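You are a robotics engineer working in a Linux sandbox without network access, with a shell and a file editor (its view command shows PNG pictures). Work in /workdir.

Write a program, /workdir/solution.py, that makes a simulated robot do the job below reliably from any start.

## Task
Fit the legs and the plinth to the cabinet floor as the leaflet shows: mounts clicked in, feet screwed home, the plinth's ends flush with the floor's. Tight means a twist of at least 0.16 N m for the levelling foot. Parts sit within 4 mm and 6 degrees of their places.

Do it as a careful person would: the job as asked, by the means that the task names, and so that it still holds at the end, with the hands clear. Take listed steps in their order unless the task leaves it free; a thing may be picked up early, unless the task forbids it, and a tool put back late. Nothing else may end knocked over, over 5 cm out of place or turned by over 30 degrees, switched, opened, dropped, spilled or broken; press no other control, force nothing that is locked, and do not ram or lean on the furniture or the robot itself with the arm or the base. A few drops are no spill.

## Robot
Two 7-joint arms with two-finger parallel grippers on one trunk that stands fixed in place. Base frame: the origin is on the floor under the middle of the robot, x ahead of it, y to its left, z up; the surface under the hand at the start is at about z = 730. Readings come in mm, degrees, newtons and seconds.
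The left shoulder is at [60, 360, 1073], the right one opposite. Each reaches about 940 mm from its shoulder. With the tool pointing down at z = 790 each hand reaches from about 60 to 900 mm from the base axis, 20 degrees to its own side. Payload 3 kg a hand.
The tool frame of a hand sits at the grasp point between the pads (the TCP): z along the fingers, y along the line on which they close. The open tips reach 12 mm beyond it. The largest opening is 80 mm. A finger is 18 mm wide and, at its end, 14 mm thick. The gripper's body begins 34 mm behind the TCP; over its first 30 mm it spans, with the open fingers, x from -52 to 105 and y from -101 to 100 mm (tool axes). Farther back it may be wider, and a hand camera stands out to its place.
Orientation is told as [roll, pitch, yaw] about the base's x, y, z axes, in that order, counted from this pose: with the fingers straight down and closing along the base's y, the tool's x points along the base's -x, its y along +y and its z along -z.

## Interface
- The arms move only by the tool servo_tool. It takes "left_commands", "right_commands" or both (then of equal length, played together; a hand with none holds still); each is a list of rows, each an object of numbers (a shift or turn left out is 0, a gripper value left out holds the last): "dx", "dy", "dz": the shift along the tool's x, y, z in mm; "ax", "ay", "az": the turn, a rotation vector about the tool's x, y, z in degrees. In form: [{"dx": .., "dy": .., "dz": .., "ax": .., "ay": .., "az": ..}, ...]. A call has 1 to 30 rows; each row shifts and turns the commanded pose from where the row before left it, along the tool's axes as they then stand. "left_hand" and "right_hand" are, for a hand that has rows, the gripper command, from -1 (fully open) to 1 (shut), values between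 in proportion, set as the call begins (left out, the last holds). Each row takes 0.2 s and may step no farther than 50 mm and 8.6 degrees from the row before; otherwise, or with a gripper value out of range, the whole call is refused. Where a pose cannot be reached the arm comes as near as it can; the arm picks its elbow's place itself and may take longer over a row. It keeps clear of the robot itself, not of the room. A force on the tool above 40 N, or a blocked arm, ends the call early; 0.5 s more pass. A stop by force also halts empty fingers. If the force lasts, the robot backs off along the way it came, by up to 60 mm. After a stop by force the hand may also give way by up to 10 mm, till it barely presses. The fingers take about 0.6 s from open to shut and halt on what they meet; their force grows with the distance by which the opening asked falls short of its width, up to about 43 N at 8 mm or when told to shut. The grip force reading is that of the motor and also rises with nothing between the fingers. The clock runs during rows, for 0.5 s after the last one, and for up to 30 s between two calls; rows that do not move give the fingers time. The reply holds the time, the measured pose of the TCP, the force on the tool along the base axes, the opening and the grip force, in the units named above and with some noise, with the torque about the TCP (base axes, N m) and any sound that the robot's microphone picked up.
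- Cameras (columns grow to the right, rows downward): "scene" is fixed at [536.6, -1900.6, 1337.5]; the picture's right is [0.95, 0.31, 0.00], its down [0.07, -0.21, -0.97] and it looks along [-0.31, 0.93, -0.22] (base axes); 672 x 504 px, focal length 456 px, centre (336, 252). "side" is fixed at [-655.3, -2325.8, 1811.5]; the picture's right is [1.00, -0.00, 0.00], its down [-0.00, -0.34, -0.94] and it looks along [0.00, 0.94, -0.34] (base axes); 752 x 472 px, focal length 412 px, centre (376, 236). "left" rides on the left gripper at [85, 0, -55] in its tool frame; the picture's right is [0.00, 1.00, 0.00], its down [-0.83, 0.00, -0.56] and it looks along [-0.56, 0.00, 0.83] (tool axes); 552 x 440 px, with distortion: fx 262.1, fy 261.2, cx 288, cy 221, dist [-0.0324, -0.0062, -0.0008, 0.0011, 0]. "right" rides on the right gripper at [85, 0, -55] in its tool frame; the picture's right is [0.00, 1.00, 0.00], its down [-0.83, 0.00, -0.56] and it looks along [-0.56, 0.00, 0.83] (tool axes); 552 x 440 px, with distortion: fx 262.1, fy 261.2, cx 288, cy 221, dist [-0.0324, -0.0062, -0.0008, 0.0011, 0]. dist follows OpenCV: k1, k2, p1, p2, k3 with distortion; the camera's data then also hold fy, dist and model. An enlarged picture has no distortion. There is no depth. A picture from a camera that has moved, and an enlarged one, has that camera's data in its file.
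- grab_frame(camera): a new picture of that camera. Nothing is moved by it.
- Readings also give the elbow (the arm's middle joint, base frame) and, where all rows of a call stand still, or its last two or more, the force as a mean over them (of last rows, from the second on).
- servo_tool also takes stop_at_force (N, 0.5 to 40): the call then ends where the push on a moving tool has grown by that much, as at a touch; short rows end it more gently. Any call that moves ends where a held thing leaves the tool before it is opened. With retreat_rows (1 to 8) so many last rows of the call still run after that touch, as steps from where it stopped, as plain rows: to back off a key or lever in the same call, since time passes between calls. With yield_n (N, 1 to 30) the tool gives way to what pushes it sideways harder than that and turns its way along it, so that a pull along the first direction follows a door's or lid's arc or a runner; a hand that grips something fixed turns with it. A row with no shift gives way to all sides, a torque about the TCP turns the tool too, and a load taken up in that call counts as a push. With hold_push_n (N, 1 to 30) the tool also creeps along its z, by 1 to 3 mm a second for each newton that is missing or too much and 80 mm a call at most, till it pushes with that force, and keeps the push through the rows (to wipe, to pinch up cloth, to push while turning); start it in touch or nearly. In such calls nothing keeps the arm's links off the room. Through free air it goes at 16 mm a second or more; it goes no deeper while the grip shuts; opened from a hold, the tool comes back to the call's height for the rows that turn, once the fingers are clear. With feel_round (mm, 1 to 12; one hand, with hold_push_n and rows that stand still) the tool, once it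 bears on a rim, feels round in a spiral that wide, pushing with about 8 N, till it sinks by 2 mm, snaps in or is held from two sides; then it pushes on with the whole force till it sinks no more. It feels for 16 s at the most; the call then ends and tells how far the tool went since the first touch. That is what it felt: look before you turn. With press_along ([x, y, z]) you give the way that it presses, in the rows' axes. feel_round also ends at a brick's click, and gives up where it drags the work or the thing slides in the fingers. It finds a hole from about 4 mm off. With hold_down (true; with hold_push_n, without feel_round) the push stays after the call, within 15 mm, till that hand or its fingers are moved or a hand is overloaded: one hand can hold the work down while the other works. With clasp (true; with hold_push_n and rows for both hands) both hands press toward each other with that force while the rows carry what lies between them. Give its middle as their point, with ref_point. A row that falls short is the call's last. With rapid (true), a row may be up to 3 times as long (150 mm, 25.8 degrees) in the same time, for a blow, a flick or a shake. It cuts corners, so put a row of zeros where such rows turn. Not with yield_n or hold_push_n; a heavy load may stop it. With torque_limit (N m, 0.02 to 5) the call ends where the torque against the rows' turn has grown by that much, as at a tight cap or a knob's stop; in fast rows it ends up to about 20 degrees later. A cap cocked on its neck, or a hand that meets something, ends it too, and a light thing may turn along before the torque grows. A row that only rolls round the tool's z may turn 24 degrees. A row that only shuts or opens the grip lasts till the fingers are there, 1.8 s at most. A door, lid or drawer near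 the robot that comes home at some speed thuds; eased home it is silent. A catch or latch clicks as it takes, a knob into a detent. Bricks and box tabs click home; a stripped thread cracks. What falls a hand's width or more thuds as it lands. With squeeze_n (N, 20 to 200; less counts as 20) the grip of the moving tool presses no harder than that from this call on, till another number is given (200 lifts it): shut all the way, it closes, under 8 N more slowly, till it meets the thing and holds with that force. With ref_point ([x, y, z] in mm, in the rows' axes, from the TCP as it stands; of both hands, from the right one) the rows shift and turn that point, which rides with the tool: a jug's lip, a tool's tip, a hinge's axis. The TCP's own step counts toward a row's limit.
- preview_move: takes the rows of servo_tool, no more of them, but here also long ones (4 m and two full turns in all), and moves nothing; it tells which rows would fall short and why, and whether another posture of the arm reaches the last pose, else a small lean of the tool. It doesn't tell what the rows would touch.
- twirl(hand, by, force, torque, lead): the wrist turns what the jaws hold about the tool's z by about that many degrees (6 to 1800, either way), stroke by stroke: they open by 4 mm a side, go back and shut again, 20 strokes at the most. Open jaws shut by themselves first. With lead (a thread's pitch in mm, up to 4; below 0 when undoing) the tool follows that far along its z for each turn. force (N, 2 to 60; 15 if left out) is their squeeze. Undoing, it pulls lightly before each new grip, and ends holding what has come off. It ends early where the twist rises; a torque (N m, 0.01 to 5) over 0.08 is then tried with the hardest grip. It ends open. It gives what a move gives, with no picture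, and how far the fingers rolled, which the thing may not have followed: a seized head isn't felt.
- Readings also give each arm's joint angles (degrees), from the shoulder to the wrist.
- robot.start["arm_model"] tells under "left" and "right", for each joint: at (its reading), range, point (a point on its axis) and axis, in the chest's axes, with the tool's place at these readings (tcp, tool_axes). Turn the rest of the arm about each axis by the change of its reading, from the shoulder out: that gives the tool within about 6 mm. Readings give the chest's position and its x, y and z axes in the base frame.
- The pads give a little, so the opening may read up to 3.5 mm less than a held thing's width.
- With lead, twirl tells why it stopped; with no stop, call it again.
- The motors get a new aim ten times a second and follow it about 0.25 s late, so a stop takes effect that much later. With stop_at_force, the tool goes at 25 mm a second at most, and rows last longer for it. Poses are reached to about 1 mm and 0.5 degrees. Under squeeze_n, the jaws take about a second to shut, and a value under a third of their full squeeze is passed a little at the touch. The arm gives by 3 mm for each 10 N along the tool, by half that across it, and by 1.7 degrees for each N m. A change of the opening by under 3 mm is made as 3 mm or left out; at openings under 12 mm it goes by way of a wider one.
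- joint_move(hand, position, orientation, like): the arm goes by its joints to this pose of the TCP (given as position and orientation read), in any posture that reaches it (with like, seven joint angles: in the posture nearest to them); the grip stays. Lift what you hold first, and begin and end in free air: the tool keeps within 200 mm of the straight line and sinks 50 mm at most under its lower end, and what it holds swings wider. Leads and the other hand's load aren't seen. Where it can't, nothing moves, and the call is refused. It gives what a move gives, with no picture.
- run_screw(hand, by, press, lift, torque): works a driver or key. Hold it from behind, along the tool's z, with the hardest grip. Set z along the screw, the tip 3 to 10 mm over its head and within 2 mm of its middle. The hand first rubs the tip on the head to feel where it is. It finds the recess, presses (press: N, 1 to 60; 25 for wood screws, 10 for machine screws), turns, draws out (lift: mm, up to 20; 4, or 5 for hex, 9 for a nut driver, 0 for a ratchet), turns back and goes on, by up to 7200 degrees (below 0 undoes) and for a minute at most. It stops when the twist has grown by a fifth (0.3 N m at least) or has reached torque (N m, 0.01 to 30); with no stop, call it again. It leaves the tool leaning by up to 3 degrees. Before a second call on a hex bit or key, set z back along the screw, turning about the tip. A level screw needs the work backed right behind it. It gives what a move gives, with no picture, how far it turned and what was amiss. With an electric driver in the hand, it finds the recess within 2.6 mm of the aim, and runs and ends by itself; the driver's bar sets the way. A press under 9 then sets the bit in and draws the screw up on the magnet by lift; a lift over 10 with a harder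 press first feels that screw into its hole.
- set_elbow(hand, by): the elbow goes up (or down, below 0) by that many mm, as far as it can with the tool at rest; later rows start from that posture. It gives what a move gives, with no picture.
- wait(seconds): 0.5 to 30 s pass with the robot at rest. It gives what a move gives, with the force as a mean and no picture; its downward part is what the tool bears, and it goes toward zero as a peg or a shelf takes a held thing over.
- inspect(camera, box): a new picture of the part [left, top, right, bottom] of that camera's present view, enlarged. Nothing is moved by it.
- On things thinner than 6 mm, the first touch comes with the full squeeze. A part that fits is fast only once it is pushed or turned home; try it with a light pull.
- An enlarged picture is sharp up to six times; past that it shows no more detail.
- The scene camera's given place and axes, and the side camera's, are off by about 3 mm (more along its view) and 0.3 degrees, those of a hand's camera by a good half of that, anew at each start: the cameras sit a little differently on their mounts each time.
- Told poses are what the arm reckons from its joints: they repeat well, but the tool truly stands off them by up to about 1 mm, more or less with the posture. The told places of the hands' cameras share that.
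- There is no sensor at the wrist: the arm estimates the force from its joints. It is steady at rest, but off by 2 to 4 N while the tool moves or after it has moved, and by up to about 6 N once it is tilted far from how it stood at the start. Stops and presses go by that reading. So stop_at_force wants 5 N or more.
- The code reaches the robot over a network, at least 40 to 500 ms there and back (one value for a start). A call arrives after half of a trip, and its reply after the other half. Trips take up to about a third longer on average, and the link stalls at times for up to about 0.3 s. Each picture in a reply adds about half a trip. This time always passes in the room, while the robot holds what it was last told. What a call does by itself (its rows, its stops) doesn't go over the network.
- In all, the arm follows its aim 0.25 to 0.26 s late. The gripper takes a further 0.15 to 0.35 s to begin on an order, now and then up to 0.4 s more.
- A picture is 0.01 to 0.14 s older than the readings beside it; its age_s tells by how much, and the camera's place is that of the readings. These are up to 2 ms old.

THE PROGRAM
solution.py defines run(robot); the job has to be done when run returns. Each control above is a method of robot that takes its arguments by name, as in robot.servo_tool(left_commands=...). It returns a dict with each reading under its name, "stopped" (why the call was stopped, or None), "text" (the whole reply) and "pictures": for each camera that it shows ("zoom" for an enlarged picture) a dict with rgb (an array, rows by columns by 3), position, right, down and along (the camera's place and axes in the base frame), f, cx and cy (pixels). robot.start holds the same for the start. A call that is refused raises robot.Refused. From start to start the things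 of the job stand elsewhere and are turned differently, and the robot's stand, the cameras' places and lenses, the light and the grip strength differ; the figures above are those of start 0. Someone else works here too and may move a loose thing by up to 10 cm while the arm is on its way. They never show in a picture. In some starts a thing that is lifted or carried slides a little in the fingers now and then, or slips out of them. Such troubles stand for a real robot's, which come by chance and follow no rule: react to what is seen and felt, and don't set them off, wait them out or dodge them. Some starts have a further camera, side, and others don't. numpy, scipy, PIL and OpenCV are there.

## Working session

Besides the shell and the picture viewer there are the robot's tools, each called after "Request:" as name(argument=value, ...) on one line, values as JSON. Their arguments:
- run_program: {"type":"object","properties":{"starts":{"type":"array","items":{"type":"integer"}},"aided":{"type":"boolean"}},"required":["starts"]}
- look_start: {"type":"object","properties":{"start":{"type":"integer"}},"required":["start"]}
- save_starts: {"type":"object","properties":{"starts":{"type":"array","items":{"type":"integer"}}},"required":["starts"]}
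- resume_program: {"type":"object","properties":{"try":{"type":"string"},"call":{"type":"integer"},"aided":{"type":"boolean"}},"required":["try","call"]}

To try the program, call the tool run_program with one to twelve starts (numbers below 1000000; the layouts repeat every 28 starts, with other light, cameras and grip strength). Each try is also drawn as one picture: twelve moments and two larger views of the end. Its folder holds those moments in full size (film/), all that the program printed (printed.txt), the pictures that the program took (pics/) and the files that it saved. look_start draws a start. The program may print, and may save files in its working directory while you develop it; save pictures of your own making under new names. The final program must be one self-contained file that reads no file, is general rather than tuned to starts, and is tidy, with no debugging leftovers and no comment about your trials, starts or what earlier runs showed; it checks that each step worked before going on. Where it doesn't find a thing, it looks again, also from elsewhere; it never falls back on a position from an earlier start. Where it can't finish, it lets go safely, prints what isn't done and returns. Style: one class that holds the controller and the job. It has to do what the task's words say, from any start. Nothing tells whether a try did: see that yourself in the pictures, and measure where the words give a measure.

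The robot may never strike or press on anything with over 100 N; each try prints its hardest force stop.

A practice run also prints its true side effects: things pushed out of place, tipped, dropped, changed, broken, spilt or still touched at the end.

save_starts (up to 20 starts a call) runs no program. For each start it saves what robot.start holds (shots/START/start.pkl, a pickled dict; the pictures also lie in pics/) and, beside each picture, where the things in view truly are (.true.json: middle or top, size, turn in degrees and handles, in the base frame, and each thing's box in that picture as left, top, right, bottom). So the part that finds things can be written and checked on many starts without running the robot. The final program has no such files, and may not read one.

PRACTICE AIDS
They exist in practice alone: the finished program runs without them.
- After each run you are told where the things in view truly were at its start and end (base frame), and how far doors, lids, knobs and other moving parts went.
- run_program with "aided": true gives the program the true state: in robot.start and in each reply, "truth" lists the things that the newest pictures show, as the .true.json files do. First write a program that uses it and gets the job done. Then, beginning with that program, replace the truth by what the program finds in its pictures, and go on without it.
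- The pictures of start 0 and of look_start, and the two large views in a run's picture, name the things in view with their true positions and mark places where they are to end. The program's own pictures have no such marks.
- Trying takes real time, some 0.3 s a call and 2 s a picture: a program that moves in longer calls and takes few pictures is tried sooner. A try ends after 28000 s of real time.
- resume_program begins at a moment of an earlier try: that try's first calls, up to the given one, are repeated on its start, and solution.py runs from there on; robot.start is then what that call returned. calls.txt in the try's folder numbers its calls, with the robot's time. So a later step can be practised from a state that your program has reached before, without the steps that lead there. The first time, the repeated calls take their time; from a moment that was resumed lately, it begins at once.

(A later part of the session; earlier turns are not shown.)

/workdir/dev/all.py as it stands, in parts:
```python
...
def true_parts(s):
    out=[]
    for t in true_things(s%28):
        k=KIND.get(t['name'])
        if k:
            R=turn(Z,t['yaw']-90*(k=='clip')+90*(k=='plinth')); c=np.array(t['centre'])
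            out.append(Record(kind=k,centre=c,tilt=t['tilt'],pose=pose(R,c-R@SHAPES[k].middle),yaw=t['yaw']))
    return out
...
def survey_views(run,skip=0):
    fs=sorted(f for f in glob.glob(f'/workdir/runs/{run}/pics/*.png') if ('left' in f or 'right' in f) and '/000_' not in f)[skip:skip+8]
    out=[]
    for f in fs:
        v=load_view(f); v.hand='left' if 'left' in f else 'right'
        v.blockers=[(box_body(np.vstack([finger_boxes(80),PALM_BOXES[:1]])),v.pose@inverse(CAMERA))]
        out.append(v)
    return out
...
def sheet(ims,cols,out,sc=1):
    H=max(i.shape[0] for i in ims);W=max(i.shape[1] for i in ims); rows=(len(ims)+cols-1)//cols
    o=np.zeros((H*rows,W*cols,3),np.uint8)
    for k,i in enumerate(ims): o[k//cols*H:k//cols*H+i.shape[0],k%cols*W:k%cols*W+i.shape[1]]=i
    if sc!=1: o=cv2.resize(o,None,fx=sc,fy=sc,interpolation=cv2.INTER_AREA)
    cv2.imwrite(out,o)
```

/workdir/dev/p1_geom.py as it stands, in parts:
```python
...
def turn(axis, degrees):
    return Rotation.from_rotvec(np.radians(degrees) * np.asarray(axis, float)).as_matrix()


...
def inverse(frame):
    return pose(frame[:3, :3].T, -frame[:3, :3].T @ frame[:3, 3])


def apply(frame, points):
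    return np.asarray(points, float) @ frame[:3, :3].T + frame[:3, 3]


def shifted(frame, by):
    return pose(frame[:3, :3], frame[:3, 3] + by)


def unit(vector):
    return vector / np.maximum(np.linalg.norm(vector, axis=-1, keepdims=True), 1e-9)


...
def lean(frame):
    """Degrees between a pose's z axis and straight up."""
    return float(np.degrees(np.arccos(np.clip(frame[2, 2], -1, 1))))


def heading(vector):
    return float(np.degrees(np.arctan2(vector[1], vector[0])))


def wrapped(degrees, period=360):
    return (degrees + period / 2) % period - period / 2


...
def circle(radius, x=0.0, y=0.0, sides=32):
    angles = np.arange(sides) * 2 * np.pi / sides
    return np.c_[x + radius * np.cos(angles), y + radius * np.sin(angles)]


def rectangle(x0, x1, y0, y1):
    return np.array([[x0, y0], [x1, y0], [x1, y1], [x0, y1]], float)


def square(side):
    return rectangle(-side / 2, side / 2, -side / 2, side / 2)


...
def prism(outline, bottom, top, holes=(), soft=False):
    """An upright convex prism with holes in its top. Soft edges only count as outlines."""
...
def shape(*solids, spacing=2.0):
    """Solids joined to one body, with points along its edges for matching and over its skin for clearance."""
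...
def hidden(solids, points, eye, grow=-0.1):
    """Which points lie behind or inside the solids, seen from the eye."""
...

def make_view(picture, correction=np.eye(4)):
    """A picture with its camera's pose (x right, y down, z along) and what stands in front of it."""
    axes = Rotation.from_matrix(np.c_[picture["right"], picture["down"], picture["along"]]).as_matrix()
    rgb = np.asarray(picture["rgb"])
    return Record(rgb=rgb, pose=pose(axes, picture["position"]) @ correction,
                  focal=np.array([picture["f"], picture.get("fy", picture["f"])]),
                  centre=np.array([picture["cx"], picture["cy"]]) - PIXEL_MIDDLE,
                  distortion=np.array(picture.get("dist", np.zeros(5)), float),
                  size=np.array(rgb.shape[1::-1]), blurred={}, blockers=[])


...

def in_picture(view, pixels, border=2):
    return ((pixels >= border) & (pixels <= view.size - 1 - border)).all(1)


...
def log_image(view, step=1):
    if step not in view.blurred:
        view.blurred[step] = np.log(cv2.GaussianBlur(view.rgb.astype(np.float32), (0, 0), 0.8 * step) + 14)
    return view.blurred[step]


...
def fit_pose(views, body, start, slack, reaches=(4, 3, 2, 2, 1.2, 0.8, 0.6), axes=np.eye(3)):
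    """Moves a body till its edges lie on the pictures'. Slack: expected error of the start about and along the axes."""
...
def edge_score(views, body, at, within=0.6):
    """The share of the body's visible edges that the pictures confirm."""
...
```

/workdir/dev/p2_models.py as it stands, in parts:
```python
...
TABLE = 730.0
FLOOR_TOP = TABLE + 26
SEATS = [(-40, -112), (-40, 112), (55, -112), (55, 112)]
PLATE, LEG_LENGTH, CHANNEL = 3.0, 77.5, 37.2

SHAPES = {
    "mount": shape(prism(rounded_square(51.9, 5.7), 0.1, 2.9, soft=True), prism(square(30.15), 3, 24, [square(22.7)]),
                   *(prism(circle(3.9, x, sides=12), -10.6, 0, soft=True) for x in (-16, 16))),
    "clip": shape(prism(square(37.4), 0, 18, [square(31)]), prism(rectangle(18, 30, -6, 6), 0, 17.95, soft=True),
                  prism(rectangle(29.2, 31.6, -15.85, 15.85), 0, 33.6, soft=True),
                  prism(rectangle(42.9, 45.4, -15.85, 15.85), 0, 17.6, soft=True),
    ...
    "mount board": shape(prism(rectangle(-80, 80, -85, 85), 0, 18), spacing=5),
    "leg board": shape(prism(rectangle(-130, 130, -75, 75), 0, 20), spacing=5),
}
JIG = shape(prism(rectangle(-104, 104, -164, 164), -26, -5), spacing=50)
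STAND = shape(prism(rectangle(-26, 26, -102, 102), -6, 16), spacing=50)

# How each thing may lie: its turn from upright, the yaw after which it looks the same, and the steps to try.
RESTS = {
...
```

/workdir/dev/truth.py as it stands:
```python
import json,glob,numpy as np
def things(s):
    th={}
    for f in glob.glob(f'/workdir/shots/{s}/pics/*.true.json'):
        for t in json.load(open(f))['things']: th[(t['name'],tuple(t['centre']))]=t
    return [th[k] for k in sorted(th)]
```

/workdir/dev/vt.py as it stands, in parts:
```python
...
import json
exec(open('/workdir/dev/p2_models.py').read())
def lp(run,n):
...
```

```bash
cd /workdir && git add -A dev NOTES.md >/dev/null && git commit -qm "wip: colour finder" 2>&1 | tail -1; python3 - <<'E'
s=open('/workdir/dev/p1_geom.py').read()
a=s.index('def make_view'); b=s.index('def in_picture')
s=s[:a]+'''def make_view(picture):
    """A picture without distortion, its camera's pose (x right, y down, z along) and what stands in front of it."""
    axes = Rotation.from_matrix(np.c_[picture["right"], picture["down"], picture["along"]]).as_matrix()
    lens = np.array([[picture["f"], 0, picture["cx"] - 0.5], [0, picture.get("fy", picture["f"]), picture["cy"] - 0.5], Z])
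    rgb = np.asarray(picture["rgb"])
    size = rgb.shape[1::-1]
    if np.any(picture.get("dist", 0)):
        maps = cv2.initUndistortRectifyMap(lens, np.array(picture["dist"], float), None, lens, size, cv2.CV_32FC1)
        rgb = cv2.remap(rgb, *maps, cv2.INTER_CUBIC, borderMode=cv2.BORDER_REPLICATE)
    return Record(rgb=rgb, pose=pose(axes, picture["position"]), lens=lens, size=np.array(size), blurred={}, blockers=[])


def project(view, points):
    local = apply(inverse(view.pose), np.atleast_2d(points))
    return (local[:, :2] / np.maximum(local[:, 2:], 1.0)).clip(-3, 3) * np.diag(view.lens)[:2] + view.lens[:2, 2]


'''+s[b:]
s=s.replace("0.8 * step) + 14)","0.8 * step) + 14)")
open('/workdir/dev/p1_geom.py','w').write(s)
E
cat > dev/p3_find.py <<'E'


# ---------------------------------------------------------------- finding things

CELL, LAYER = 2.0, 4.0
GRID_X, GRID_Y = np.arange(0, 1300, CELL), np.arange(-1000, 1000, CELL)


def cells(points):
    """Row and column of the grid under each point."""
    index = np.round((np.atleast_2d(points)[:, :2] - [GRID_X[0], GRID_Y[0]]) / CELL).astype(int)
    return tuple(index.clip(0, [len(GRID_X) - 1, len(GRID_Y) - 1]).T)


def placed(things):
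    return [(SHAPES[thing.kind], thing.pose) for thing in things]


def middle(thing):
    return apply(thing.pose, SHAPES[thing.kind].middle)


def resting(kind, rotation, spot, level):
    """The pose of a thing that lies turned like this with its middle over a spot."""
    body = SHAPES[kind]
    return pose(rotation, np.r_[spot[:2] - (rotation @ body.middle)[:2], level - (body.corners @ rotation[2]).min()])


def uprighted(kind, at):
    """A pose that leans only by the error of its fit, set straight."""
    if lean(at) > 5:
        return at
    rotation, centre = turn(Z, heading(at[:3, 0])), SHAPES[kind].middle
    return pose(rotation, apply(at, centre) - rotation @ centre)


def clear_pixels(view, bodies):
    """How much each pixel counts: nothing where the hand or these bodies are, little where it looks aslant."""
    covered = np.zeros(view.rgb.shape[:2], np.uint8)
    for body, at in view.blockers + bodies:
        for solid in body.solids:
            cv2.fillConvexPoly(covered, cv2.convexHull(np.int32(project(view, apply(at, solid.corners)))), 1)
    clear = cv2.erode(1 - covered, np.ones((7, 7), np.uint8), borderValue=0)
    pixels = np.dstack([*np.meshgrid(*map(np.arange, view.size)), np.ones(clear.shape)])
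    steepness = -unit(pixels @ np.linalg.inv(view.lens).T) @ view.pose[2, :3]
    return np.float32(clear * np.clip((steepness - 0.55) / 0.3, 0, 1))


def laid_flat(view, image, box, height):
    """An image drawn onto a level plane, over a box (two slices) of the grid."""
    xs, ys = GRID_X[box[0]], GRID_Y[box[1]]
    plane = np.c_[CELL * Y, CELL * X, [xs[0], ys[0], height] - view.pose[:3, 3]]
    return cv2.warpPerspective(image, view.lens @ view.pose[:3, :3].T @ plane, (len(ys), len(xs)),
                               flags=cv2.INTER_LINEAR | cv2.WARP_INVERSE_MAP)


class EdgeStack:
    """Level planes above the table, each with the edges on which the views agree at that height.

    An edge is stored as the cosine and sine of twice its direction, so that crossing edges cancel.
    """

    def __init__(self, views, covers=()):
        self.views = [(view, np.log(view.rgb.astype(np.float32) + 14), clear_pixels(view, list(covers))) for view in views]
        self.layers = {}

    def layer(self, index):
        if index not in self.layers:
            total = np.zeros((3, len(GRID_X), len(GRID_Y)), np.float32)
            for view, image, clear in self.views:
                (top, bottom), (left, right) = cells(view.pose[:3, 3] + [[-640], [640]])
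                box = np.s_[top:bottom + 1, left:right + 1]
                flat, weight = (laid_flat(view, item, box, TABLE + index * LAYER) for item in (image, clear))
                gx, gy = cv2.Sobel(flat, -1, 0, 1), cv2.Sobel(flat, -1, 1, 0)
                xx, yy, xy = (cv2.GaussianBlur(cv2.transform(product, np.ones((1, 3))), (0, 0), 0.7)
                              for product in (gx * gx, gy * gy, gx * gy))
                gain = weight / (cv2.dilate(xx + yy, np.ones((3, 3))) + FAINT)
                total[(slice(None), *box)] += (yy - xx) * gain, -2 * xy * gain, weight
            self.layers[index] = total[:2] / (total[2] + 0.2)
        return self.layers[index]

    def match(self, kind, at, box):
        """How well a thing's edges, as seen from above, are there when it is shifted to each cell of a box."""
        body = SHAPES[kind]
        eye = 1e5 * at[2, :3]
        facing, other = (normals @ at[2, :3] > 0.03 for normals in (body.faces, body.others))
        index = np.flatnonzero(np.where(body.outline_only, facing ^ other, facing | other)
                               & (np.abs(body.tangents @ at[2, :3]) < 0.7))
        index = index[~hidden(body.solids, body.points[index], eye)][::2]
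        points, tangents = apply(at, body.points[index]), body.tangents[index] @ at[:3, :3].T
        doubled = 2 * np.arctan2(tangents[:, 1], tangents[:, 0])
        marks = np.c_[np.cos(doubled), np.sin(doubled)]
        marks -= marks.mean(0)
        marks = np.float32(marks / np.sqrt(len(marks) * np.square(marks).sum()))
        rows, columns = box
        total = np.zeros((rows.stop - rows.start, columns.stop - columns.start), np.float32)
        for (i, j, k), mark in zip(np.round((points - TABLE * Z) / [CELL, CELL, LAYER]).astype(int), marks):
            window = self.layer(k)[:, rows.start + i:rows.stop + i, columns.start + j:columns.stop + j]
            total += mark[0] * window[0] + mark[1] * window[1]
        return total

    def candidates(self, kind, area, level, count, rests=None):
        """The best few places and poses of a kind of thing that rests on a level within an area of the grid."""
        box = ndimage.find_objects(area.astype(int))[0]
        best, chosen, poses = np.zeros(area[box].shape, np.float32), np.zeros(area[box].shape, int), []
        for rotation, period, step, chance in RESTS[kind][:rests]:
            for yaw in np.arange(0, period, step):
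                poses.append(resting(kind, turn(Z, yaw) @ rotation, np.zeros(2), level))
                score = chance * self.match(kind, poses[-1], box) * area[box]
                chosen[score > best] = len(poses) - 1
                best = np.maximum(best, score)
        peaks = np.argwhere((best == ndimage.maximum_filter(best, 25)) & (best > 0.1))
        things = [Record(kind=kind, score=best[i, j],
                         pose=shifted(poses[chosen[i, j]], [GRID_X[box[0]][i], GRID_Y[box[1]][j], 0])) for i, j in peaks]
        return sorted(things, key=lambda thing: -thing.score)[:count]


FAINT = 0.15
E
python3 - <<'E'
s=open('/workdir/dev/p2_models.py').read()
a=s.index('# How each thing'); b=s.index('DOWN =')
s=s[:a]+'''# How each thing may lie: its turn from upright, the yaw after which it looks the same, the steps to try and a weight.
RESTS = {
    "mount": [(turn(X, 0), 90, 10, 1), (turn(X, 27), 360, 15, 0.95), (turn(X, 118), 360, 15, 0.85),
              (turn(Y, 118), 360, 15, 0.85), (turn(X, 180), 90, 15, 0.85)],
    "clip": [(turn(X, 0), 360, 10, 1), (turn(X, 90), 360, 15, 0.85), (turn(X, -90), 360, 15, 0.85),
             (turn(Y, 90), 360, 15, 0.85), (turn(Y, -90), 360, 15, 0.85), (turn(Y, -162), 360, 15, 0.85)],
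    "leg": [(turn(X, 0), 90, 90, 1), (turn(X, 90), 360, 10, 0.95), (turn(X, 180), 90, 30, 0.85)],
    "foot": [(turn(X, 0), 360, 360, 1), (turn(X, 39), 360, 20, 0.95), (turn(X, 90), 360, 15, 0.85),
             (turn(X, 180), 360, 360, 0.85)],
    "floor": [(turn(X, 0), 360, 2, 1)],
    "plinth": [(turn(X, 0), 180, 1, 1)],
    "mount board": [(turn(X, 0), 180, 2, 1)],
    "leg board": [(turn(X, 0), 180, 2, 1)],
}

'''+s[b:]
open('/workdir/dev/p2_models.py','w').write(s)
E
cat > /tmp/t.py <<'E'
exec(open('/workdir/dev/all.py').read())
FLOORS={1:(686,-100),3:(636,-50),5:(586,250),14:(636,-50),15:(586,50),19:(636,-50),20:(586,-50),25:(586,-150)}
def zone(x0,x1,y0,y1): return (GRID_X[:,None]>x0)&(GRID_X[:,None]<x1)&(GRID_Y>y0)&(GRID_Y<y1)
for s in map(int,sys.argv[1:]):
    vs=survey_views(f'014_start{s}'); t0=time.time()
    E=EdgeStack(vs); sh=lambda L:[(np.round(middle(t)).tolist(),round(heading(t.pose[:3,0])),round(float(t.score),2)) for t in L]
    fl=E.candidates('floor',zone(350,900,-450,450),FLOOR_TOP-8,2); print(s,'floor',sh(fl),round(time.time()-t0))
    fx,fy=middle(fl[0])[:2]; A=zone(max(fx-380,200),fx+380,fy-560,fy+560)
    for k,l in (('mount board',730),('leg board',730),('plinth',736)): print(k,sh(E.candidates(k,A,l,2)),round(time.time()-t0))
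    E=EdgeStack(vs,[(JIG,pose(position=[fx,fy,756]))]); A&=~zone(fx+170,2000,fy+190,2000)
    T=true_parts(s)
    for k in ('mount','clip','leg','foot'):
        C=E.candidates(k,A,732,7 if k!='clip' else 5); o=[]
        for c in C:
            t=min(T,key=lambda t:np.linalg.norm((middle(c)-t.centre)[:2])); d=np.linalg.norm((middle(c)-t.centre)[:2])
            o.append(f"{c.score:.2f}"+('' if t.kind==k and d<6 and abs(lean(c.pose)-t.tilt)<8 else f"[{t.kind}{t.tilt} d{d:.0f} l{lean(c.pose):.0f}]" if d<30 else f"[F {middle(c)[0]-fx:.0f},{middle(c)[1]-fy:.0f} l{lean(c.pose):.0f}]"))
        print('  ',k,*o)
    print(round(time.time()-t0),[p.centre for p in T if p.kind=='plinth'])
E
cat > dev/par.sh <<'E'
#!/bin/sh
export OMP_NUM_THREADS=1
python3 $1 1 3 5 14 > /tmp/a.txt 2>&1 &
python3 $1 15 19 20 25 > /tmp/b.txt 2>&1
wait; cat /tmp/a.txt /tmp/b.txt
E
chmod +x dev/par.sh; dev/par.sh /tmp/t.py
```

```text
1 floor [([688.0, -98.0, 752.0], 0, 0.4), ([794.0, 248.0, 752.0], 178, 0.17)] 3
mount board [([782.0, 186.0, 739.0], 0, 0.52), ([760.0, -372.0, 739.0], 90, 0.39)] 4
leg board [([714.0, -374.0, 740.0], 0, 0.54), ([416.0, -614.0, 740.0], 0, 0.33)] 4
plinth [([820.0, -112.0, 778.0], 1, 0.17), ([788.0, -92.0, 778.0], 0, 0.13)] 6
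   mount 0.40 0.39 0.37 0.27 0.22[F 130,-226 l180] 0.21[F 130,-324 l180] 0.20[clip0 d20 l0]
   clip 0.40 0.38 0.25[mount0 d9 l0] 0.24[mount0 d12 l0] 0.22[F 94,338 l0]
   leg 0.52 0.44 0.38 0.36 0.27[mount28 d29 l0] 0.24[F 118,-212 l90] 0.24[clip0 d4 l90]
   foot 0.40 0.37 0.36[foot0 d6 l0] 0.36 0.33[mount0 d5 l0] 0.32[mount0 d2 l0] 0.27[leg0 d19 l39]
11 [array([ 817., -113.,  778.])]
3 floor [([634.0, -50.0, 752.0], 0, 0.3), ([634.0, -100.0, 752.0], 180, 0.19)] 3
mount board [([696.0, 234.0, 739.0], 0, 0.44), ([754.0, 236.0, 739.0], 2, 0.37)] 4
leg board [([662.0, -326.0, 740.0], 0, 0.62), ([960.0, -522.0, 740.0], 90, 0.33)] 5
plinth [([776.0, -64.0, 778.0], 0, 0.14), ([736.0, 492.0, 778.0], 1, 0.12)] 6
   mount 0.51 0.43 0.43 0.37 0.28[clip0 d10 l0] 0.26[clip0 d13 l27] 0.25[F 118,344 l180]
   clip 0.35 0.34 0.24[mount0 d8 l0] 0.23[mount0 d7 l0] 0.22[F 140,-254 l0]
   leg 0.50 0.44 0.42 0.35 0.27[F 104,214 l90] 0.24[F 160,358 l90] 0.23[F 216,-38 l90]
   foot 0.64 0.54 0.52 0.51 0.37[mount0 d3 l0] 0.32[mount0 d8 l39] 0.32[mount27 d5 l0]
11 [array([776., -63., 778.])]
5 floor [([588.0, 250.0, 752.0], 0, 0.44), ([588.0, 218.0, 752.0], 0, 0.25)] 3
mount board [([664.0, 536.0, 739.0], 0, 0.58), ([658.0, -20.0, 739.0], 90, 0.38)] 3
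leg board [([612.0, -26.0, 740.0], 0, 0.73), ([654.0, -26.0, 740.0], 0, 0.39)] 4
plinth [([722.0, 272.0, 778.0], 2, 0.14), ([860.0, 524.0, 778.0], 171, 0.12)] 6
   mount 0.42 0.40 0.36 0.32[clip0 d19 l0] 0.28 0.23[F 132,224 l180] 0.23[F 132,342 l180]
   clip 0.41 0.38 0.24[mount0 d6 l0] 0.23[F 0,216 l0] 0.22[F 140,204 l0]
   leg 0.46 0.43 0.39 0.33 0.33[mount0 d20 l90] 0.32[clip0 d28 l0] 0.25[mount0 d16 l90]
   foot 0.46 0.46 0.36[foot39 d5 l0] 0.33 0.29[mount0 d14 l39] 0.29[clip0 d25 l39] 0.29[mount0 d9 l39]
11 [array([719., 274., 778.])]
14 floor [([638.0, -52.0, 752.0], 0, 0.36), ([638.0, -20.0, 752.0], 0, 0.24)] 3
mount board [([744.0, 222.0, 739.0], 0, 0.57), ([708.0, -324.0, 739.0], 90, 0.38)] 4
leg board [([662.0, -326.0, 740.0], 0, 0.61), ([370.0, -566.0, 740.0], 0, 0.35)] 5
plinth [([786.0, -48.0, 778.0], 176, 0.14), ([968.0, 418.0, 778.0], 9, 0.13)] 6
   mount 0.38 0.36 0.35 0.29 0.25[foot40 d2 l180] 0.25[F 128,-322 l180] 0.23[F 130,-222 l180]
   clip 0.37 0.37 0.26[mount0 d10 l0] 0.21[F 154,-332 l90] 0.20[F 170,334 l90]
   leg 0.46 0.44 0.38 0.28 0.26[F 118,-334 l90] 0.25[F 38,228 l90] 0.24[F 148,344 l90]
   foot 0.59 0.55 0.54 0.34 0.33[mount0 d5 l0] 0.29[clip0 d9 l39] 0.25[mount0 d5 l0]
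11 [array([785., -49., 778.])]
15 floor [([586.0, 50.0, 752.0], 0, 0.39), ([602.0, -212.0, 752.0], -90, 0.18)] 3
mount board [([662.0, 336.0, 739.0], 0, 0.57), ([658.0, -226.0, 739.0], 90, 0.38)] 3
leg board [([610.0, -226.0, 740.0], 0, 0.53), ([916.0, -428.0, 740.0], 90, 0.35)] 4
plinth [([768.0, 58.0, 778.0], 169, 0.15), ([956.0, -390.0, 778.0], 0, 0.12)] 6
   mount 0.48 0.43 0.38 0.27 0.23[F 132,226 l180] 0.22[F 132,344 l180] 0.22[clip0 d21 l27]
   clip 0.41 0.39 0.23[F 24,354 l0] 0.22[F 152,216 l0] 0.21[F 140,366 l0]
   leg 0.51 0.47 0.46 0.45 0.23[F 10,332 l90] 0.23[F -104,86 l0] 0.23[clip0 d1 l90]
   foot 0.49 0.47 0.41 0.40[foot0 d6 l0] 0.30[mount0 d6 l39] 0.27[mount0 d11 l39] 0.27[leg0 d13 l39]
11 [array([767.,  58., 778.])]
19 floor [([636.0, -50.0, 752.0], 0, 0.32), ([636.0, -96.0, 752.0], 0, 0.22)] 3
mount board [([726.0, 228.0, 739.0], 8, 0.48), ([708.0, -318.0, 739.0], 90, 0.37)] 4
leg board [([660.0, -322.0, 740.0], 0, 0.6), ([370.0, -564.0, 740.0], 0, 0.35)] 4
plinth [([838.0, -32.0, 778.0], 9, 0.13), ([952.0, 434.0, 778.0], 10, 0.13)] 6
   mount 0.48 0.39 0.36 0.34[mount0 d3 l180] 0.22[foot0 d8 l180] 0.22[clip0 d21 l27] 0.21[clip0 d12 l180]
   clip 0.47 0.42 0.26[mount0 d9 l0] 0.23[F 4,340 l0] 0.20[F -74,-332 l0]
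   leg 0.43 0.41 0.40 0.36 0.27[F 118,-334 l90] 0.24[clip0 d4 l90] 0.22[F 118,-210 l90]
   foot 0.50 0.45 0.40[foot0 d7 l0] 0.40 0.33[mount0 d9 l39] 0.30[mount0 d7 l39] 0.26[clip0 d14 l0]
11 [array([838., -35., 778.])]
20 floor [([586.0, -48.0, 752.0], 0, 0.42), ([586.0, -80.0, 752.0], 0, 0.24)] 3
mount board [([662.0, 236.0, 739.0], 0, 0.58), ([560.0, -318.0, 739.0], 0, 0.4)] 4
leg board [([612.0, -324.0, 740.0], 0, 0.61), ([860.0, -574.0, 740.0], 0, 0.36)] 5
plinth [([720.0, -54.0, 778.0], 1, 0.15), ([914.0, 424.0, 778.0], 8, 0.14)] 6
   mount 0.45 0.41 0.40 0.38 0.21[clip0 d11 l0] 0.20[F 22,226 l0] 0.20[clip0 d12 l180]
   clip 0.41 0.40 0.22[mount0 d6 l90] 0.22[F 140,230 l0] 0.21[F 140,204 l0]
   leg 0.50 0.44 0.42 0.39 0.24[clip0 d3 l90] 0.24[F 120,-340 l90] 0.22[F 66,-340 l90]
   foot 0.46 0.38 0.36 0.33[leg0 d14 l39] 0.31[mount0 d9 l39] 0.31 0.26[mount0 d6 l39]
11 [array([718., -56., 778.])]
25 floor [([588.0, -152.0, 752.0], 0, 0.33), ([588.0, -184.0, 752.0], 0, 0.23)] 3
mount board [([662.0, 134.0, 739.0], 0, 0.5), ([910.0, -664.0, 739.0], 0, 0.36)] 4
leg board [([598.0, -412.0, 740.0], 0, 0.53), ([858.0, -660.0, 740.0], 0, 0.37)] 5
plinth [([744.0, -158.0, 778.0], 4, 0.13), ([406.0, -696.0, 778.0], 87, 0.11)] 7
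   mount 0.47 0.46 0.33 0.31 0.23[F -370,-558 l180] 0.23[F 114,-208 l180] 0.22[F 130,346 l180]
   clip 0.42 0.37 0.24[mount0 d13 l0] 0.22[mount0 d11 l0] 0.21[F 10,234 l0]
   leg 0.48 0.47 0.44 0.32 0.24[F 10,242 l90] 0.22[F 10,332 l90] 0.21[F -110,50 l0]
   foot 0.57 0.46 0.45 0.31[mount0 d11 l39] 0.29[mount0 d8 l39] 0.29[mount0 d8 l39] 0.29
11 [array([ 741., -159.,  778.])]bash: git: command not found
```

```bash
cd /workdir && cat > /tmp/t2.py <<'E'
exec(open('/workdir/dev/all.py').read())
FLOORS={1:(686,-100),3:(636,-50),5:(586,250),14:(636,-50),15:(586,50),19:(636,-50),20:(586,-50),25:(586,-150)}
ims=[]
for s in (1,3,15,19,20,25):
    vs=survey_views(f'014_start{s}'); fx,fy=FLOORS[s]
    body=shape(prism(rectangle(0,297,-210,210),-1,0,soft=True),spacing=6)
    best=None
    for dx in (180,195,210):
      for yaw in (-4,0,4):
        at=fit_pose(vs,body,pose(turn(Z,yaw)@turn(Y,-58),[fx+dx,fy+415,731]),[1,8,5,15,15,1],reaches=(24,16,12,8,6,4,3,2)); sc=edge_score(vs,body,at)
        if best is None or sc>best[0]: best=sc,at
    sc,at=best; print(s,np.round(at[:3,3]-[fx,fy,0]),round(heading(at[:3,1])-90,1),round(lean(at),1),round(sc,2))
    for v in (vs[2],vs[3]):
        im=v.rgb[:,:,::-1].copy()
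        for q in project(v,apply(at,body.points)): cv2.circle(im,(int(q[0]),int(q[1])),1,(0,255,0),-1)
        ims.append(im)
sheet(ims,4,'/tmp/m.png',0.8)
E
python3 /tmp/t2.py
```

```text
1 [203. 417. 736.] -1.3 54.6 0.53
3 [195. 415. 741.] 1.2 51.8 0.56
15 [196. 413. 733.] -4.2 59.4 0.76
19 [195. 411. 736.] 0.5 54.4 0.69
20 [215. 404. 734.] -0.9 56.1 0.63
25 [194. 416. 735.] 1.7 60.4 0.76
```

View /tmp/m.png

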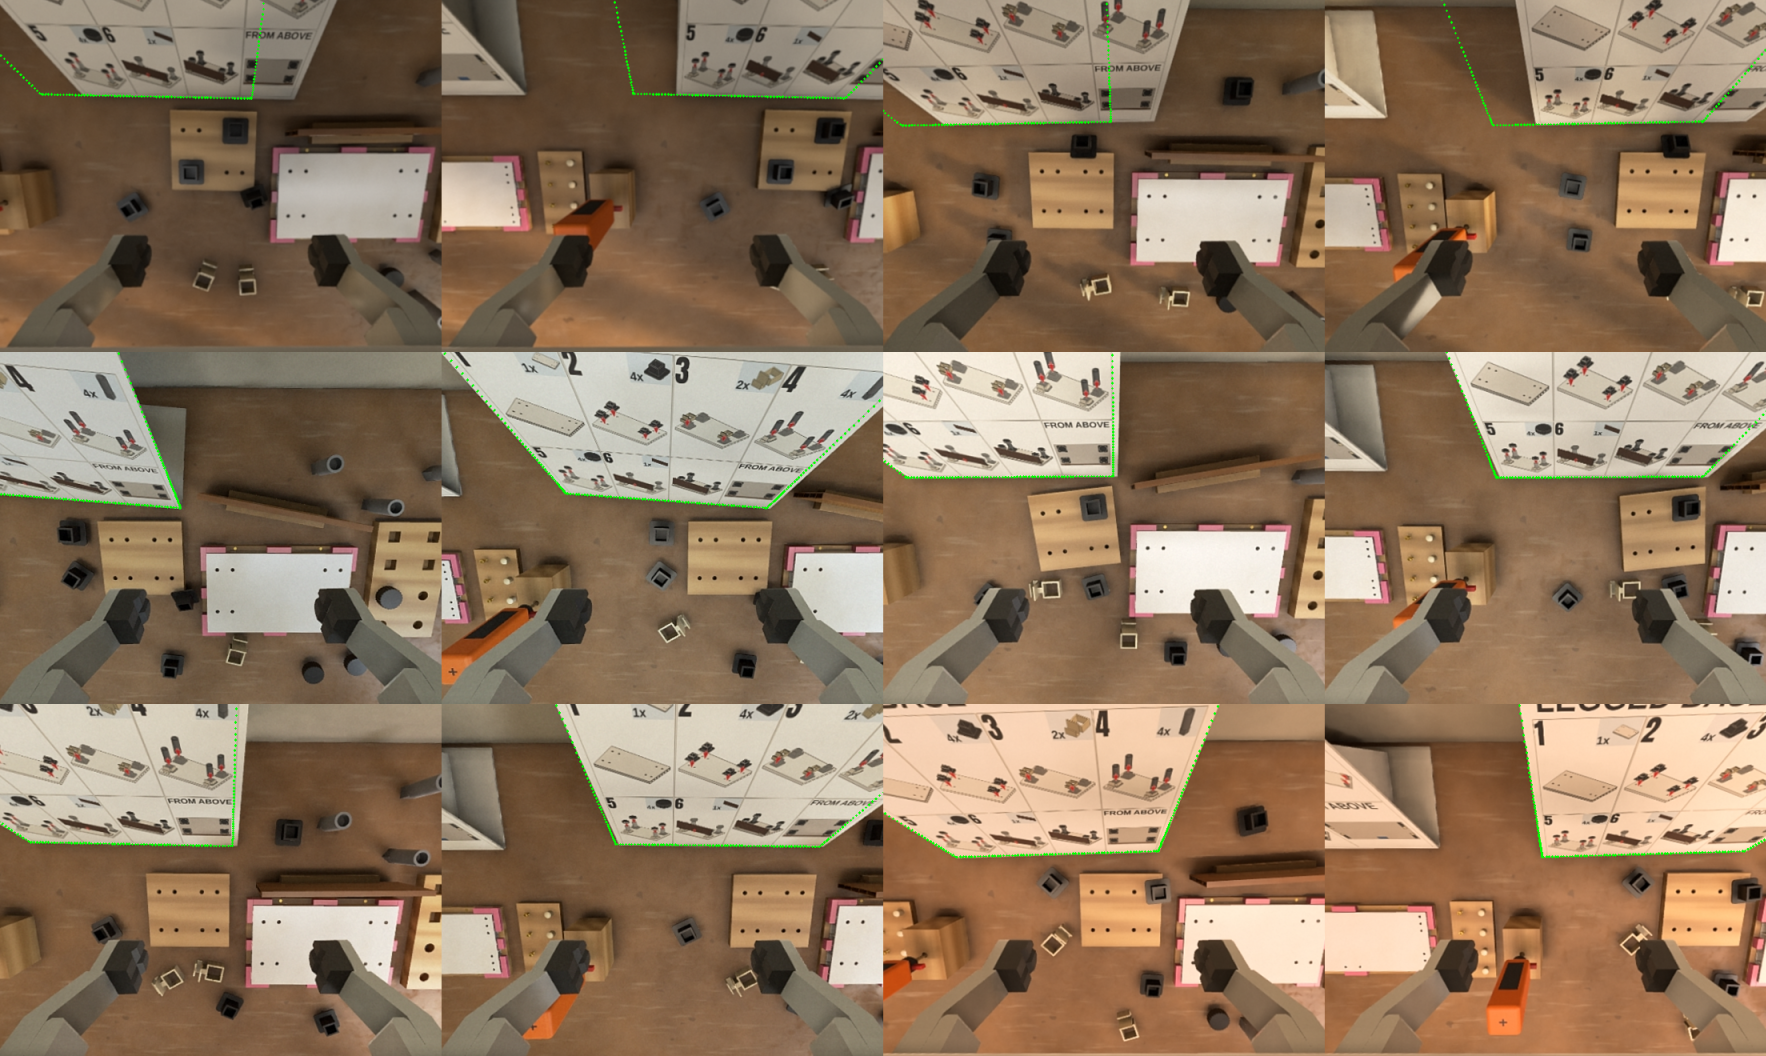

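```bash
cd /workdir && python3 - <<'E'
s=open('/workdir/dev/p2_models.py').read()
s=s.replace('''    "leg board": shape(prism(rectangle(-130, 130, -75, 75), 0, 20), spacing=5),
''','''    "leg board": shape(prism(rectangle(-130, 130, -75, 75), 0, 20), spacing=5),
    "leaflet": shape(prism(rectangle(0, 340, -210, 210), -1, 0, soft=True), spacing=6),
''').replace('''    "leg board": [(turn(X, 0), 180, 2, 1)],
''','''    "leg board": [(turn(X, 0), 180, 2, 1)],
    "leaflet": [(turn(Y, -57), 360, 1, 1)],
''').replace('PLATE, LEG_LENGTH','NEEDED = {"mount": 4, "clip": 2, "leg": 4, "foot": 4}\nPLATE, LEG_LENGTH')
open('/workdir/dev/p2_models.py','w').write(s)
s=open('/workdir/dev/p3_find.py').read()
s=s.replace("< 0.7))","< 0.86) & (apply(at, body.points)[:, 2] < TABLE + 120))")
s=s.replace("        marks -= marks.mean(0)\n","        marks -= marks.mean(0) * (1 if kind in NEEDED else 0.5)\n")
s=s.replace("+ FAINT)","+ 0.15)").replace("\n\nFAINT = 0.15\n","")
s=s.replace('''def placed(things):''','''def zone(centre, x0, x1, y0, y1):
    """The cells of the grid within a rectangle that is counted from a centre."""
    x, y = GRID_X[:, None] - centre[0], GRID_Y - centre[1]
    return (x > x0) & (x < x1) & (y > y0) & (y < y1) & (np.abs(GRID_X[:, None] - 650) < 470) & (np.abs(GRID_Y) < 780)


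def footprint(body, at, grow=0):
    """The cells of the grid under a body."""
    out = np.zeros((len(GRID_X), len(GRID_Y)), np.uint8)
    outline = cv2.convexHull(np.int32(np.c_[cells(apply(at, body.corners))[::-1]]))
    cv2.fillConvexPoly(out, outline, 1)
    cv2.polylines(out, [outline], True, int(grow > 0), int(abs(grow)) + 1)
    return out > 0


def placed(things):''')
s+='''

def find_fixture(stack, views, kind, area, level):
    """The one thing of a large kind within an area, or None."""
    things = stack.candidates(kind, area, level, 4)
    slack = [1, 6, 3, 15, 25, 2] if kind == "leaflet" else [0.01, 0.01, 2, 5, 5, 1]
    for thing in things:
        thing.pose = fit_pose(views, SHAPES[kind], thing.pose, slack, reaches=(24, 16, 12, 8, 6, 4, 3, 3)[slack[4] < 10 and 4:])
        thing.score *= edge_score(views, SHAPES[kind], thing.pose)
    DEBUG and print(kind,[(np.round(middle(t)).tolist(),round(heading(t.pose[:3,0]),1),round(lean(t.pose)),round(float(t.score),2)) for t in things])
    return max(things, key=lambda thing: thing.score, default=None)


def find_parts(views, wanted, grounds, covers, barred):
    """So many loose parts of each kind, away from barred spots. Grounds: area, level and how many ways to lie."""
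    stack, things = EdgeStack(views, covers), []
    candidates = [thing for kind in wanted if wanted[kind] for area, level, rests in grounds
                  for thing in stack.candidates(kind, area, level, 12, rests) if thing.score > 0.2]
    for thing in sorted(candidates, key=lambda thing: -thing.score):
        taken = [middle(other) for other in things] + [spot for kind, spot in barred if kind == thing.kind]
        if (sum(other.kind == thing.kind for other in things) < wanted[thing.kind]
                and all(np.linalg.norm((middle(thing) - spot)[:2]) > 34 for spot in taken)):
            at = fit_pose(views, SHAPES[thing.kind], thing.pose, [1, 1, 8, 3, 3, 1], reaches=(5, 4, 3, 3))
            things.append(Record(kind=thing.kind, pose=uprighted(thing.kind, at), score=thing.score))
    return things
'''
open('/workdir/dev/p3_find.py','w').write(s)
E
cat > /tmp/t.py <<'E'
exec(open('/workdir/dev/all.py').read())
DEBUG=1
for s in map(int,sys.argv[1:]):
    vs=survey_views(f'014_start{s}'); t0=time.time(); print('==',s)
    E=EdgeStack(vs)
    fl=find_fixture(E,vs,'floor',zone((0,0),350,900,-450,450),FLOOR_TOP-8); c=middle(fl)
    lf=find_fixture(E,vs,'leaflet',zone(c,150,400,-600,600),TABLE+2)
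    A=zone(c,-380,380,-560,560)&~footprint(SHAPES['leaflet'],lf.pose,10); B=A&~footprint(JIG,fl.pose,20)
    bs=[find_fixture(E,vs,k,B,TABLE) for k in ('mount board','leg board')]
    pl=find_fixture(E,vs,'plinth',B&zone(c,-300,300,-300,300),TABLE+6)
    G=[(A,TABLE+1,None)]+[(footprint(SHAPES[b.kind],b.pose),TABLE+7,1) for b in bs]
    F=find_parts(vs,NEEDED,G,[(JIG,fl.pose)]+placed([lf,pl]),[])+[pl]; used=set()
    for p in true_parts(s):
        i=int(np.argmin([np.linalg.norm(middle(t)[:2]-p.centre[:2]) for t in F])); t=F[i]; d=middle(t)-p.centre
        dy=wrapped(heading(t.pose[:3,0])-heading(p.pose[:3,0]),{'mount':90,'clip':360,'leg':90,'foot':1,'plinth':180}[p.kind])*(p.tilt<5)
        ok=t.kind==p.kind and np.linalg.norm(d)<5 and abs(lean(t.pose)-p.tilt)<8 and abs(dy)<10
        if np.linalg.norm(d)<30: used.add(i)
        print('  ' if ok else '!!',p.kind,p.centre,p.tilt,p.yaw,'->',t.kind,np.round(d),round(lean(t.pose)),round(dy),round(t.score,2)) if not ok or t.score<0.3 else 0
    print('extra',[(t.kind,np.round(middle(t)),round(t.score,2)) for i,t in enumerate(F) if i not in used],round(time.time()-t0))
E
dev/par.sh /tmp/t.py
```

```text
== 1
floor [([688.0, -98.0, 754.0], 0.0, 0, 0.22), ([793.0, 248.0, 750.0], 178.6, 0, 0.05), ([694.0, -358.0, 752.0], 89.9, 0, 0.04), ([792.0, 201.0, 751.0], -1.4, 0, 0.04)]
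Traceback (most recent call last):
  File "/tmp/t.py", line 7, in <module>
    lf=find_fixture(E,vs,'leaflet',zone(c,150,400,-600,600),TABLE+2)
  File "/workdir/dev/p3_find.py", line 135, in find_fixture
    things = stack.candidates(kind, area, level, 4)
  File "/workdir/dev/p3_find.py", line 124, in candidates
    score = chance * self.match(kind, poses[-1], box) * area[box]
                     ~~~~~~~~~~^^^^^^^^^^^^^^^^^^^^^^
  File "/workdir/dev/p3_find.py", line 114, in match
    total += mark[0] * window[0] + mark[1] * window[1]
ValueError: operands could not be broadcast together with shapes (125,600) (124,600) (125,600) 
== 15
floor [([585.0, 50.0, 754.0], -0.0, 0, 0.26), ([593.0, -211.0, 751.0], 90.0, 0, 0.04), ([898.0, -406.0, 752.0], -0.1, 0, 0.05), ([601.0, -241.0, 753.0], 89.8, 0, 0.04)]
leaflet [([905.0, -326.0, 876.0], 178.8, 57, 0.19), ([866.0, 454.0, 881.0], -5.1, 61, 0.37), ([904.0, -144.0, 877.0], -178.3, 57, 0.16), ([905.0, -197.0, 876.0], -179.3, 57, 0.16)]
mount board [([661.0, 336.0, 740.0], 0.1, 0, 0.32), ([658.0, -226.0, 738.0], 90.0, 0, 0.15), ([912.0, -473.0, 739.0], 0.0, 0, 0.07), ([564.0, -226.0, 739.0], 89.9, 0, 0.12)]
leg board [([610.0, -227.0, 740.0], 0.0, 0, 0.28), ([916.0, -427.0, 740.0], 89.8, 0, 0.08), ([668.0, 380.0, 738.0], 89.9, 0, 0.13), ([861.0, -482.0, 741.0], 0.1, 0, 0.07)]
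plinth [([768.0, 58.0, 778.0], 169.1, 0, 0.22), ([714.0, 62.0, 778.0], 0.1, 0, 0.07), ([756.0, -180.0, 779.0], 0.5, 0, 0.06), ([757.0, 295.0, 780.0], 0.1, 0, 0.06)]
!! leg [ 838. -251.  769.] 0 -143.0 -> leg [ 2. -1.  1.] 0 -37 0.46
!! leg [ 861. -323.  769.] 0 137.0 -> leg [ 1. -0.  1.] 0 -40 0.48
   mount [570. 248. 749.] 31 99.0 -> mount [-0.  1.  0.] 30 0 0.27
   plinth [767.  58. 778.] 0 -101.0 -> plinth [ 1. -0.  0.] 0 0 0.22
extra [] 17
== 19
floor [([635.0, -49.0, 754.0], 0.1, 0, 0.17), ([635.0, -95.0, 754.0], -0.2, 0, 0.06), ([642.0, -307.0, 750.0], 89.9, 0, 0.04), ([657.0, 217.0, 752.0], 95.9, 0, 0.04)]
leaflet [([918.0, 353.0, 882.0], 0.3, 59, 0.42), ([820.0, -561.0, 874.0], 90.7, 57, 0.17), ([951.0, -68.0, 875.0], 177.6, 57, 0.17), ([929.0, 246.0, 876.0], 0.6, 56, 0.19)]
mount board [([725.0, 229.0, 741.0], 6.8, 0, 0.33), ([706.0, -318.0, 740.0], 90.0, 0, 0.13), ([324.0, -562.0, 738.0], 90.1, 0, 0.08), ([954.0, -563.0, 738.0], -0.1, 0, 0.07)]
leg board [([661.0, -323.0, 741.0], 0.2, 0, 0.3), ([902.0, -571.0, 740.0], -0.2, 0, 0.07), ([370.0, -564.0, 740.0], -0.0, 0, 0.07), ([315.0, -510.0, 739.0], 90.0, 0, 0.09)]
plinth [([848.0, -31.0, 779.0], 9.9, 0, 0.16), ([506.0, -31.0, 778.0], 0.2, 0, 0.07), ([820.0, 220.0, 778.0], 179.0, 0, 0.07), ([752.0, 136.0, 778.0], 1.0, 0, 0.05)]
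!! leg [ 762. -457.  769.] 0 -37.0 -> leg [-1.  2. -0.] 0 32 0.4
!! leg [ 834. -228.  769.] 0 154.0 -> leg [0. 2. 0.] 0 24 0.43
!! leg [ 929. -307.  769.] 0 162.0 -> leg [-0.  2. -1.] 0 21 0.41
!! plinth [838. -35. 778.] 0 -81.0 -> plinth [10.  4.  1.] 0 1 0.16
extra [] 16
== 20
floor [([587.0, -48.0, 753.0], -0.0, 0, 0.24), ([587.0, -80.0, 753.0], -0.1, 0, 0.1), ([587.0, -17.0, 753.0], 0.0, 0, 0.09), ([593.0, -312.0, 750.0], 89.8, 0, 0.04)]
leaflet [([887.0, 343.0, 880.0], -0.5, 60, 0.41), ([902.0, -82.0, 876.0], 178.1, 57, 0.19), ([792.0, -565.0, 875.0], 89.8, 57, 0.23), ([903.0, -224.0, 875.0], -178.1, 57, 0.17)]
mount board [([662.0, 236.0, 739.0], -0.1, 0, 0.31), ([658.0, -321.0, 739.0], 89.9, 0, 0.14), ([720.0, 236.0, 739.0], -0.5, 0, 0.18), ([560.0, -317.0, 739.0], 0.1, 0, 0.15)]
leg board [([612.0, -324.0, 739.0], -0.1, 0, 0.3), ([860.0, -574.0, 740.0], -0.1, 0, 0.1), ([322.0, -567.0, 740.0], 0.0, 0, 0.08), ([914.0, -520.0, 740.0], 90.2, 0, 0.07)]
plinth [([719.0, -55.0, 778.0], 0.6, 0, 0.3), ([758.0, -61.0, 779.0], 0.8, 0, 0.11), ([758.0, -114.0, 779.0], 0.3, 0, 0.1), ([758.0, 36.0, 778.0], -0.1, 0, 0.09)]
!! leg [ 423. -252.  769.] 0 -112.0 -> leg [-1.  1.  1.] 0 16 0.39
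!! leg [ 779. -184.  769.] 0 -37.0 -> leg [1. 1. 0.] 0 31 0.43
!! leg [842. -41. 769.] 0 73.0 -> leg [0. 0. 1.] 0 14 0.5
extra [] 15
== 25
floor [([588.0, -152.0, 754.0], 0.1, 0, 0.15), ([588.0, -184.0, 754.0], 0.2, 0, 0.07), ([577.0, -403.0, 750.0], 90.3, 0, 0.05), ([618.0, -403.0, 750.0], 90.3, 0, 0.04)]
leaflet [([864.0, 268.0, 883.0], 1.4, 60, 0.39), ([903.0, -490.0, 876.0], 179.1, 57, 0.1), ([902.0, -516.0, 876.0], 178.1, 57, 0.1), ([803.0, -654.0, 877.0], 97.7, 56, 0.15)]
mount board [([662.0, 134.0, 740.0], 0.1, 0, 0.29), ([271.0, -656.0, 738.0], -0.4, 0, 0.09), ([909.0, -662.0, 739.0], -0.3, 0, 0.07), ([649.0, -413.0, 738.0], 91.3, 0, 0.11)]
leg board [([597.0, -411.0, 741.0], 0.5, 0, 0.22), ([858.0, -661.0, 741.0], -0.3, 0, 0.09), ([322.0, -664.0, 741.0], -0.4, 0, 0.09), ([267.0, -609.0, 740.0], 89.7, 0, 0.1)]
plinth [([753.0, -158.0, 781.0], 3.0, 0, 0.19), ([778.0, -142.0, 779.0], 0.2, 0, 0.08), ([779.0, -177.0, 779.0], 2.9, 0, 0.08), ([756.0, 111.0, 778.0], -0.2, 0, 0.05)]
!! leg [ 336. -301.  769.] 0 24.0 -> leg [ 1. -3.  1.] 0 -18 0.48
!! leg [ 905. -324.  769.] 0 -49.0 -> leg [0. 0. 2.] 0 42 0.44
   foot [ 612. -510.  746.] 39 32.0 -> foot [-0.  3.  0.] 38 0 0.28
!! plinth [ 741. -159.  778.] 0 -87.0 -> plinth [12.  1.  3.] 0 0 0.19
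extra [] 14
```

```bash
cd /workdir && for r in 003 004 005 006; do echo $r; ls runs/${r}_start0/pics | grep png | tr '\n' ' '; echo; done; cat runs/005_start0/calls.txt | head -40
```

```text
003
000_left.png 000_right.png 000_scene.png 000_side.png 002_left.png 003_zoom.png 005_left.png 006_zoom.png 007_zoom.png 008_zoom.png 009_zoom.png 010_zoom.png 011_left.png 012_left.png 
004
000_left.png 000_right.png 000_scene.png 000_side.png 003_left.png 004_zoom.png 005_zoom.png 006_zoom.png 007_zoom.png 008_zoom.png 009_zoom.png 010_zoom.png 011_zoom.png 015_left.png 016_zoom.png 018_left.png 019_zoom.png 022_left.png 023_zoom.png 025_left.png 026_zoom.png 029_left.png 030_zoom.png 032_left.png 033_zoom.png 037_right.png 038_zoom.png 040_right.png 041_zoom.png 045_right.png 046_zoom.png 049_right.png 050_zoom.png 
005
000_left.png 000_right.png 000_scene.png 000_side.png 002_right.png 004_left.png 007_left.png 008_zoom.png 013_left.png 014_zoom.png 017_left.png 018_zoom.png 022_left.png 023_zoom.png 025_left.png 026_zoom.png 
006
000_left.png 000_right.png 000_scene.png 000_side.png 010_right.png 011_zoom.png 014_right.png 015_zoom.png 019_left.png 020_left.png 021_zoom.png 037_right.png 038_zoom.png 040_right.png 041_zoom.png 045_left.png 046_left.png 047_zoom.png 065_left.png 066_zoom.png 068_left.png 069_zoom.png 073_right.png 074_right.png 075_zoom.png 091_left.png 092_zoom.png 094_left.png 095_zoom.png 099_right.png 100_right.png 101_zoom.png 
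1 1.4 s servo_tool
2 1.5 s grab_frame
3 3.1 s servo_tool
4 3.2 s grab_frame
5 6.6 s servo_tool
6 6.7 s grab_frame
7 6.9 s inspect
8 10.5 s servo_tool
9 11.9 s servo_tool
10 15.1 s servo_tool
11 15.2 s grab_frame
12 15.4 s inspect
13 18.5 s servo_tool
14 18.6 s grab_frame
15 18.7 s inspect
16 22.0 s servo_tool
17 25.0 s servo_tool
18 25.1 s grab_frame
19 25.3 s inspect
20 29.3 s servo_tool
21 29.4 s grab_frame
22 29.5 s inspect
```

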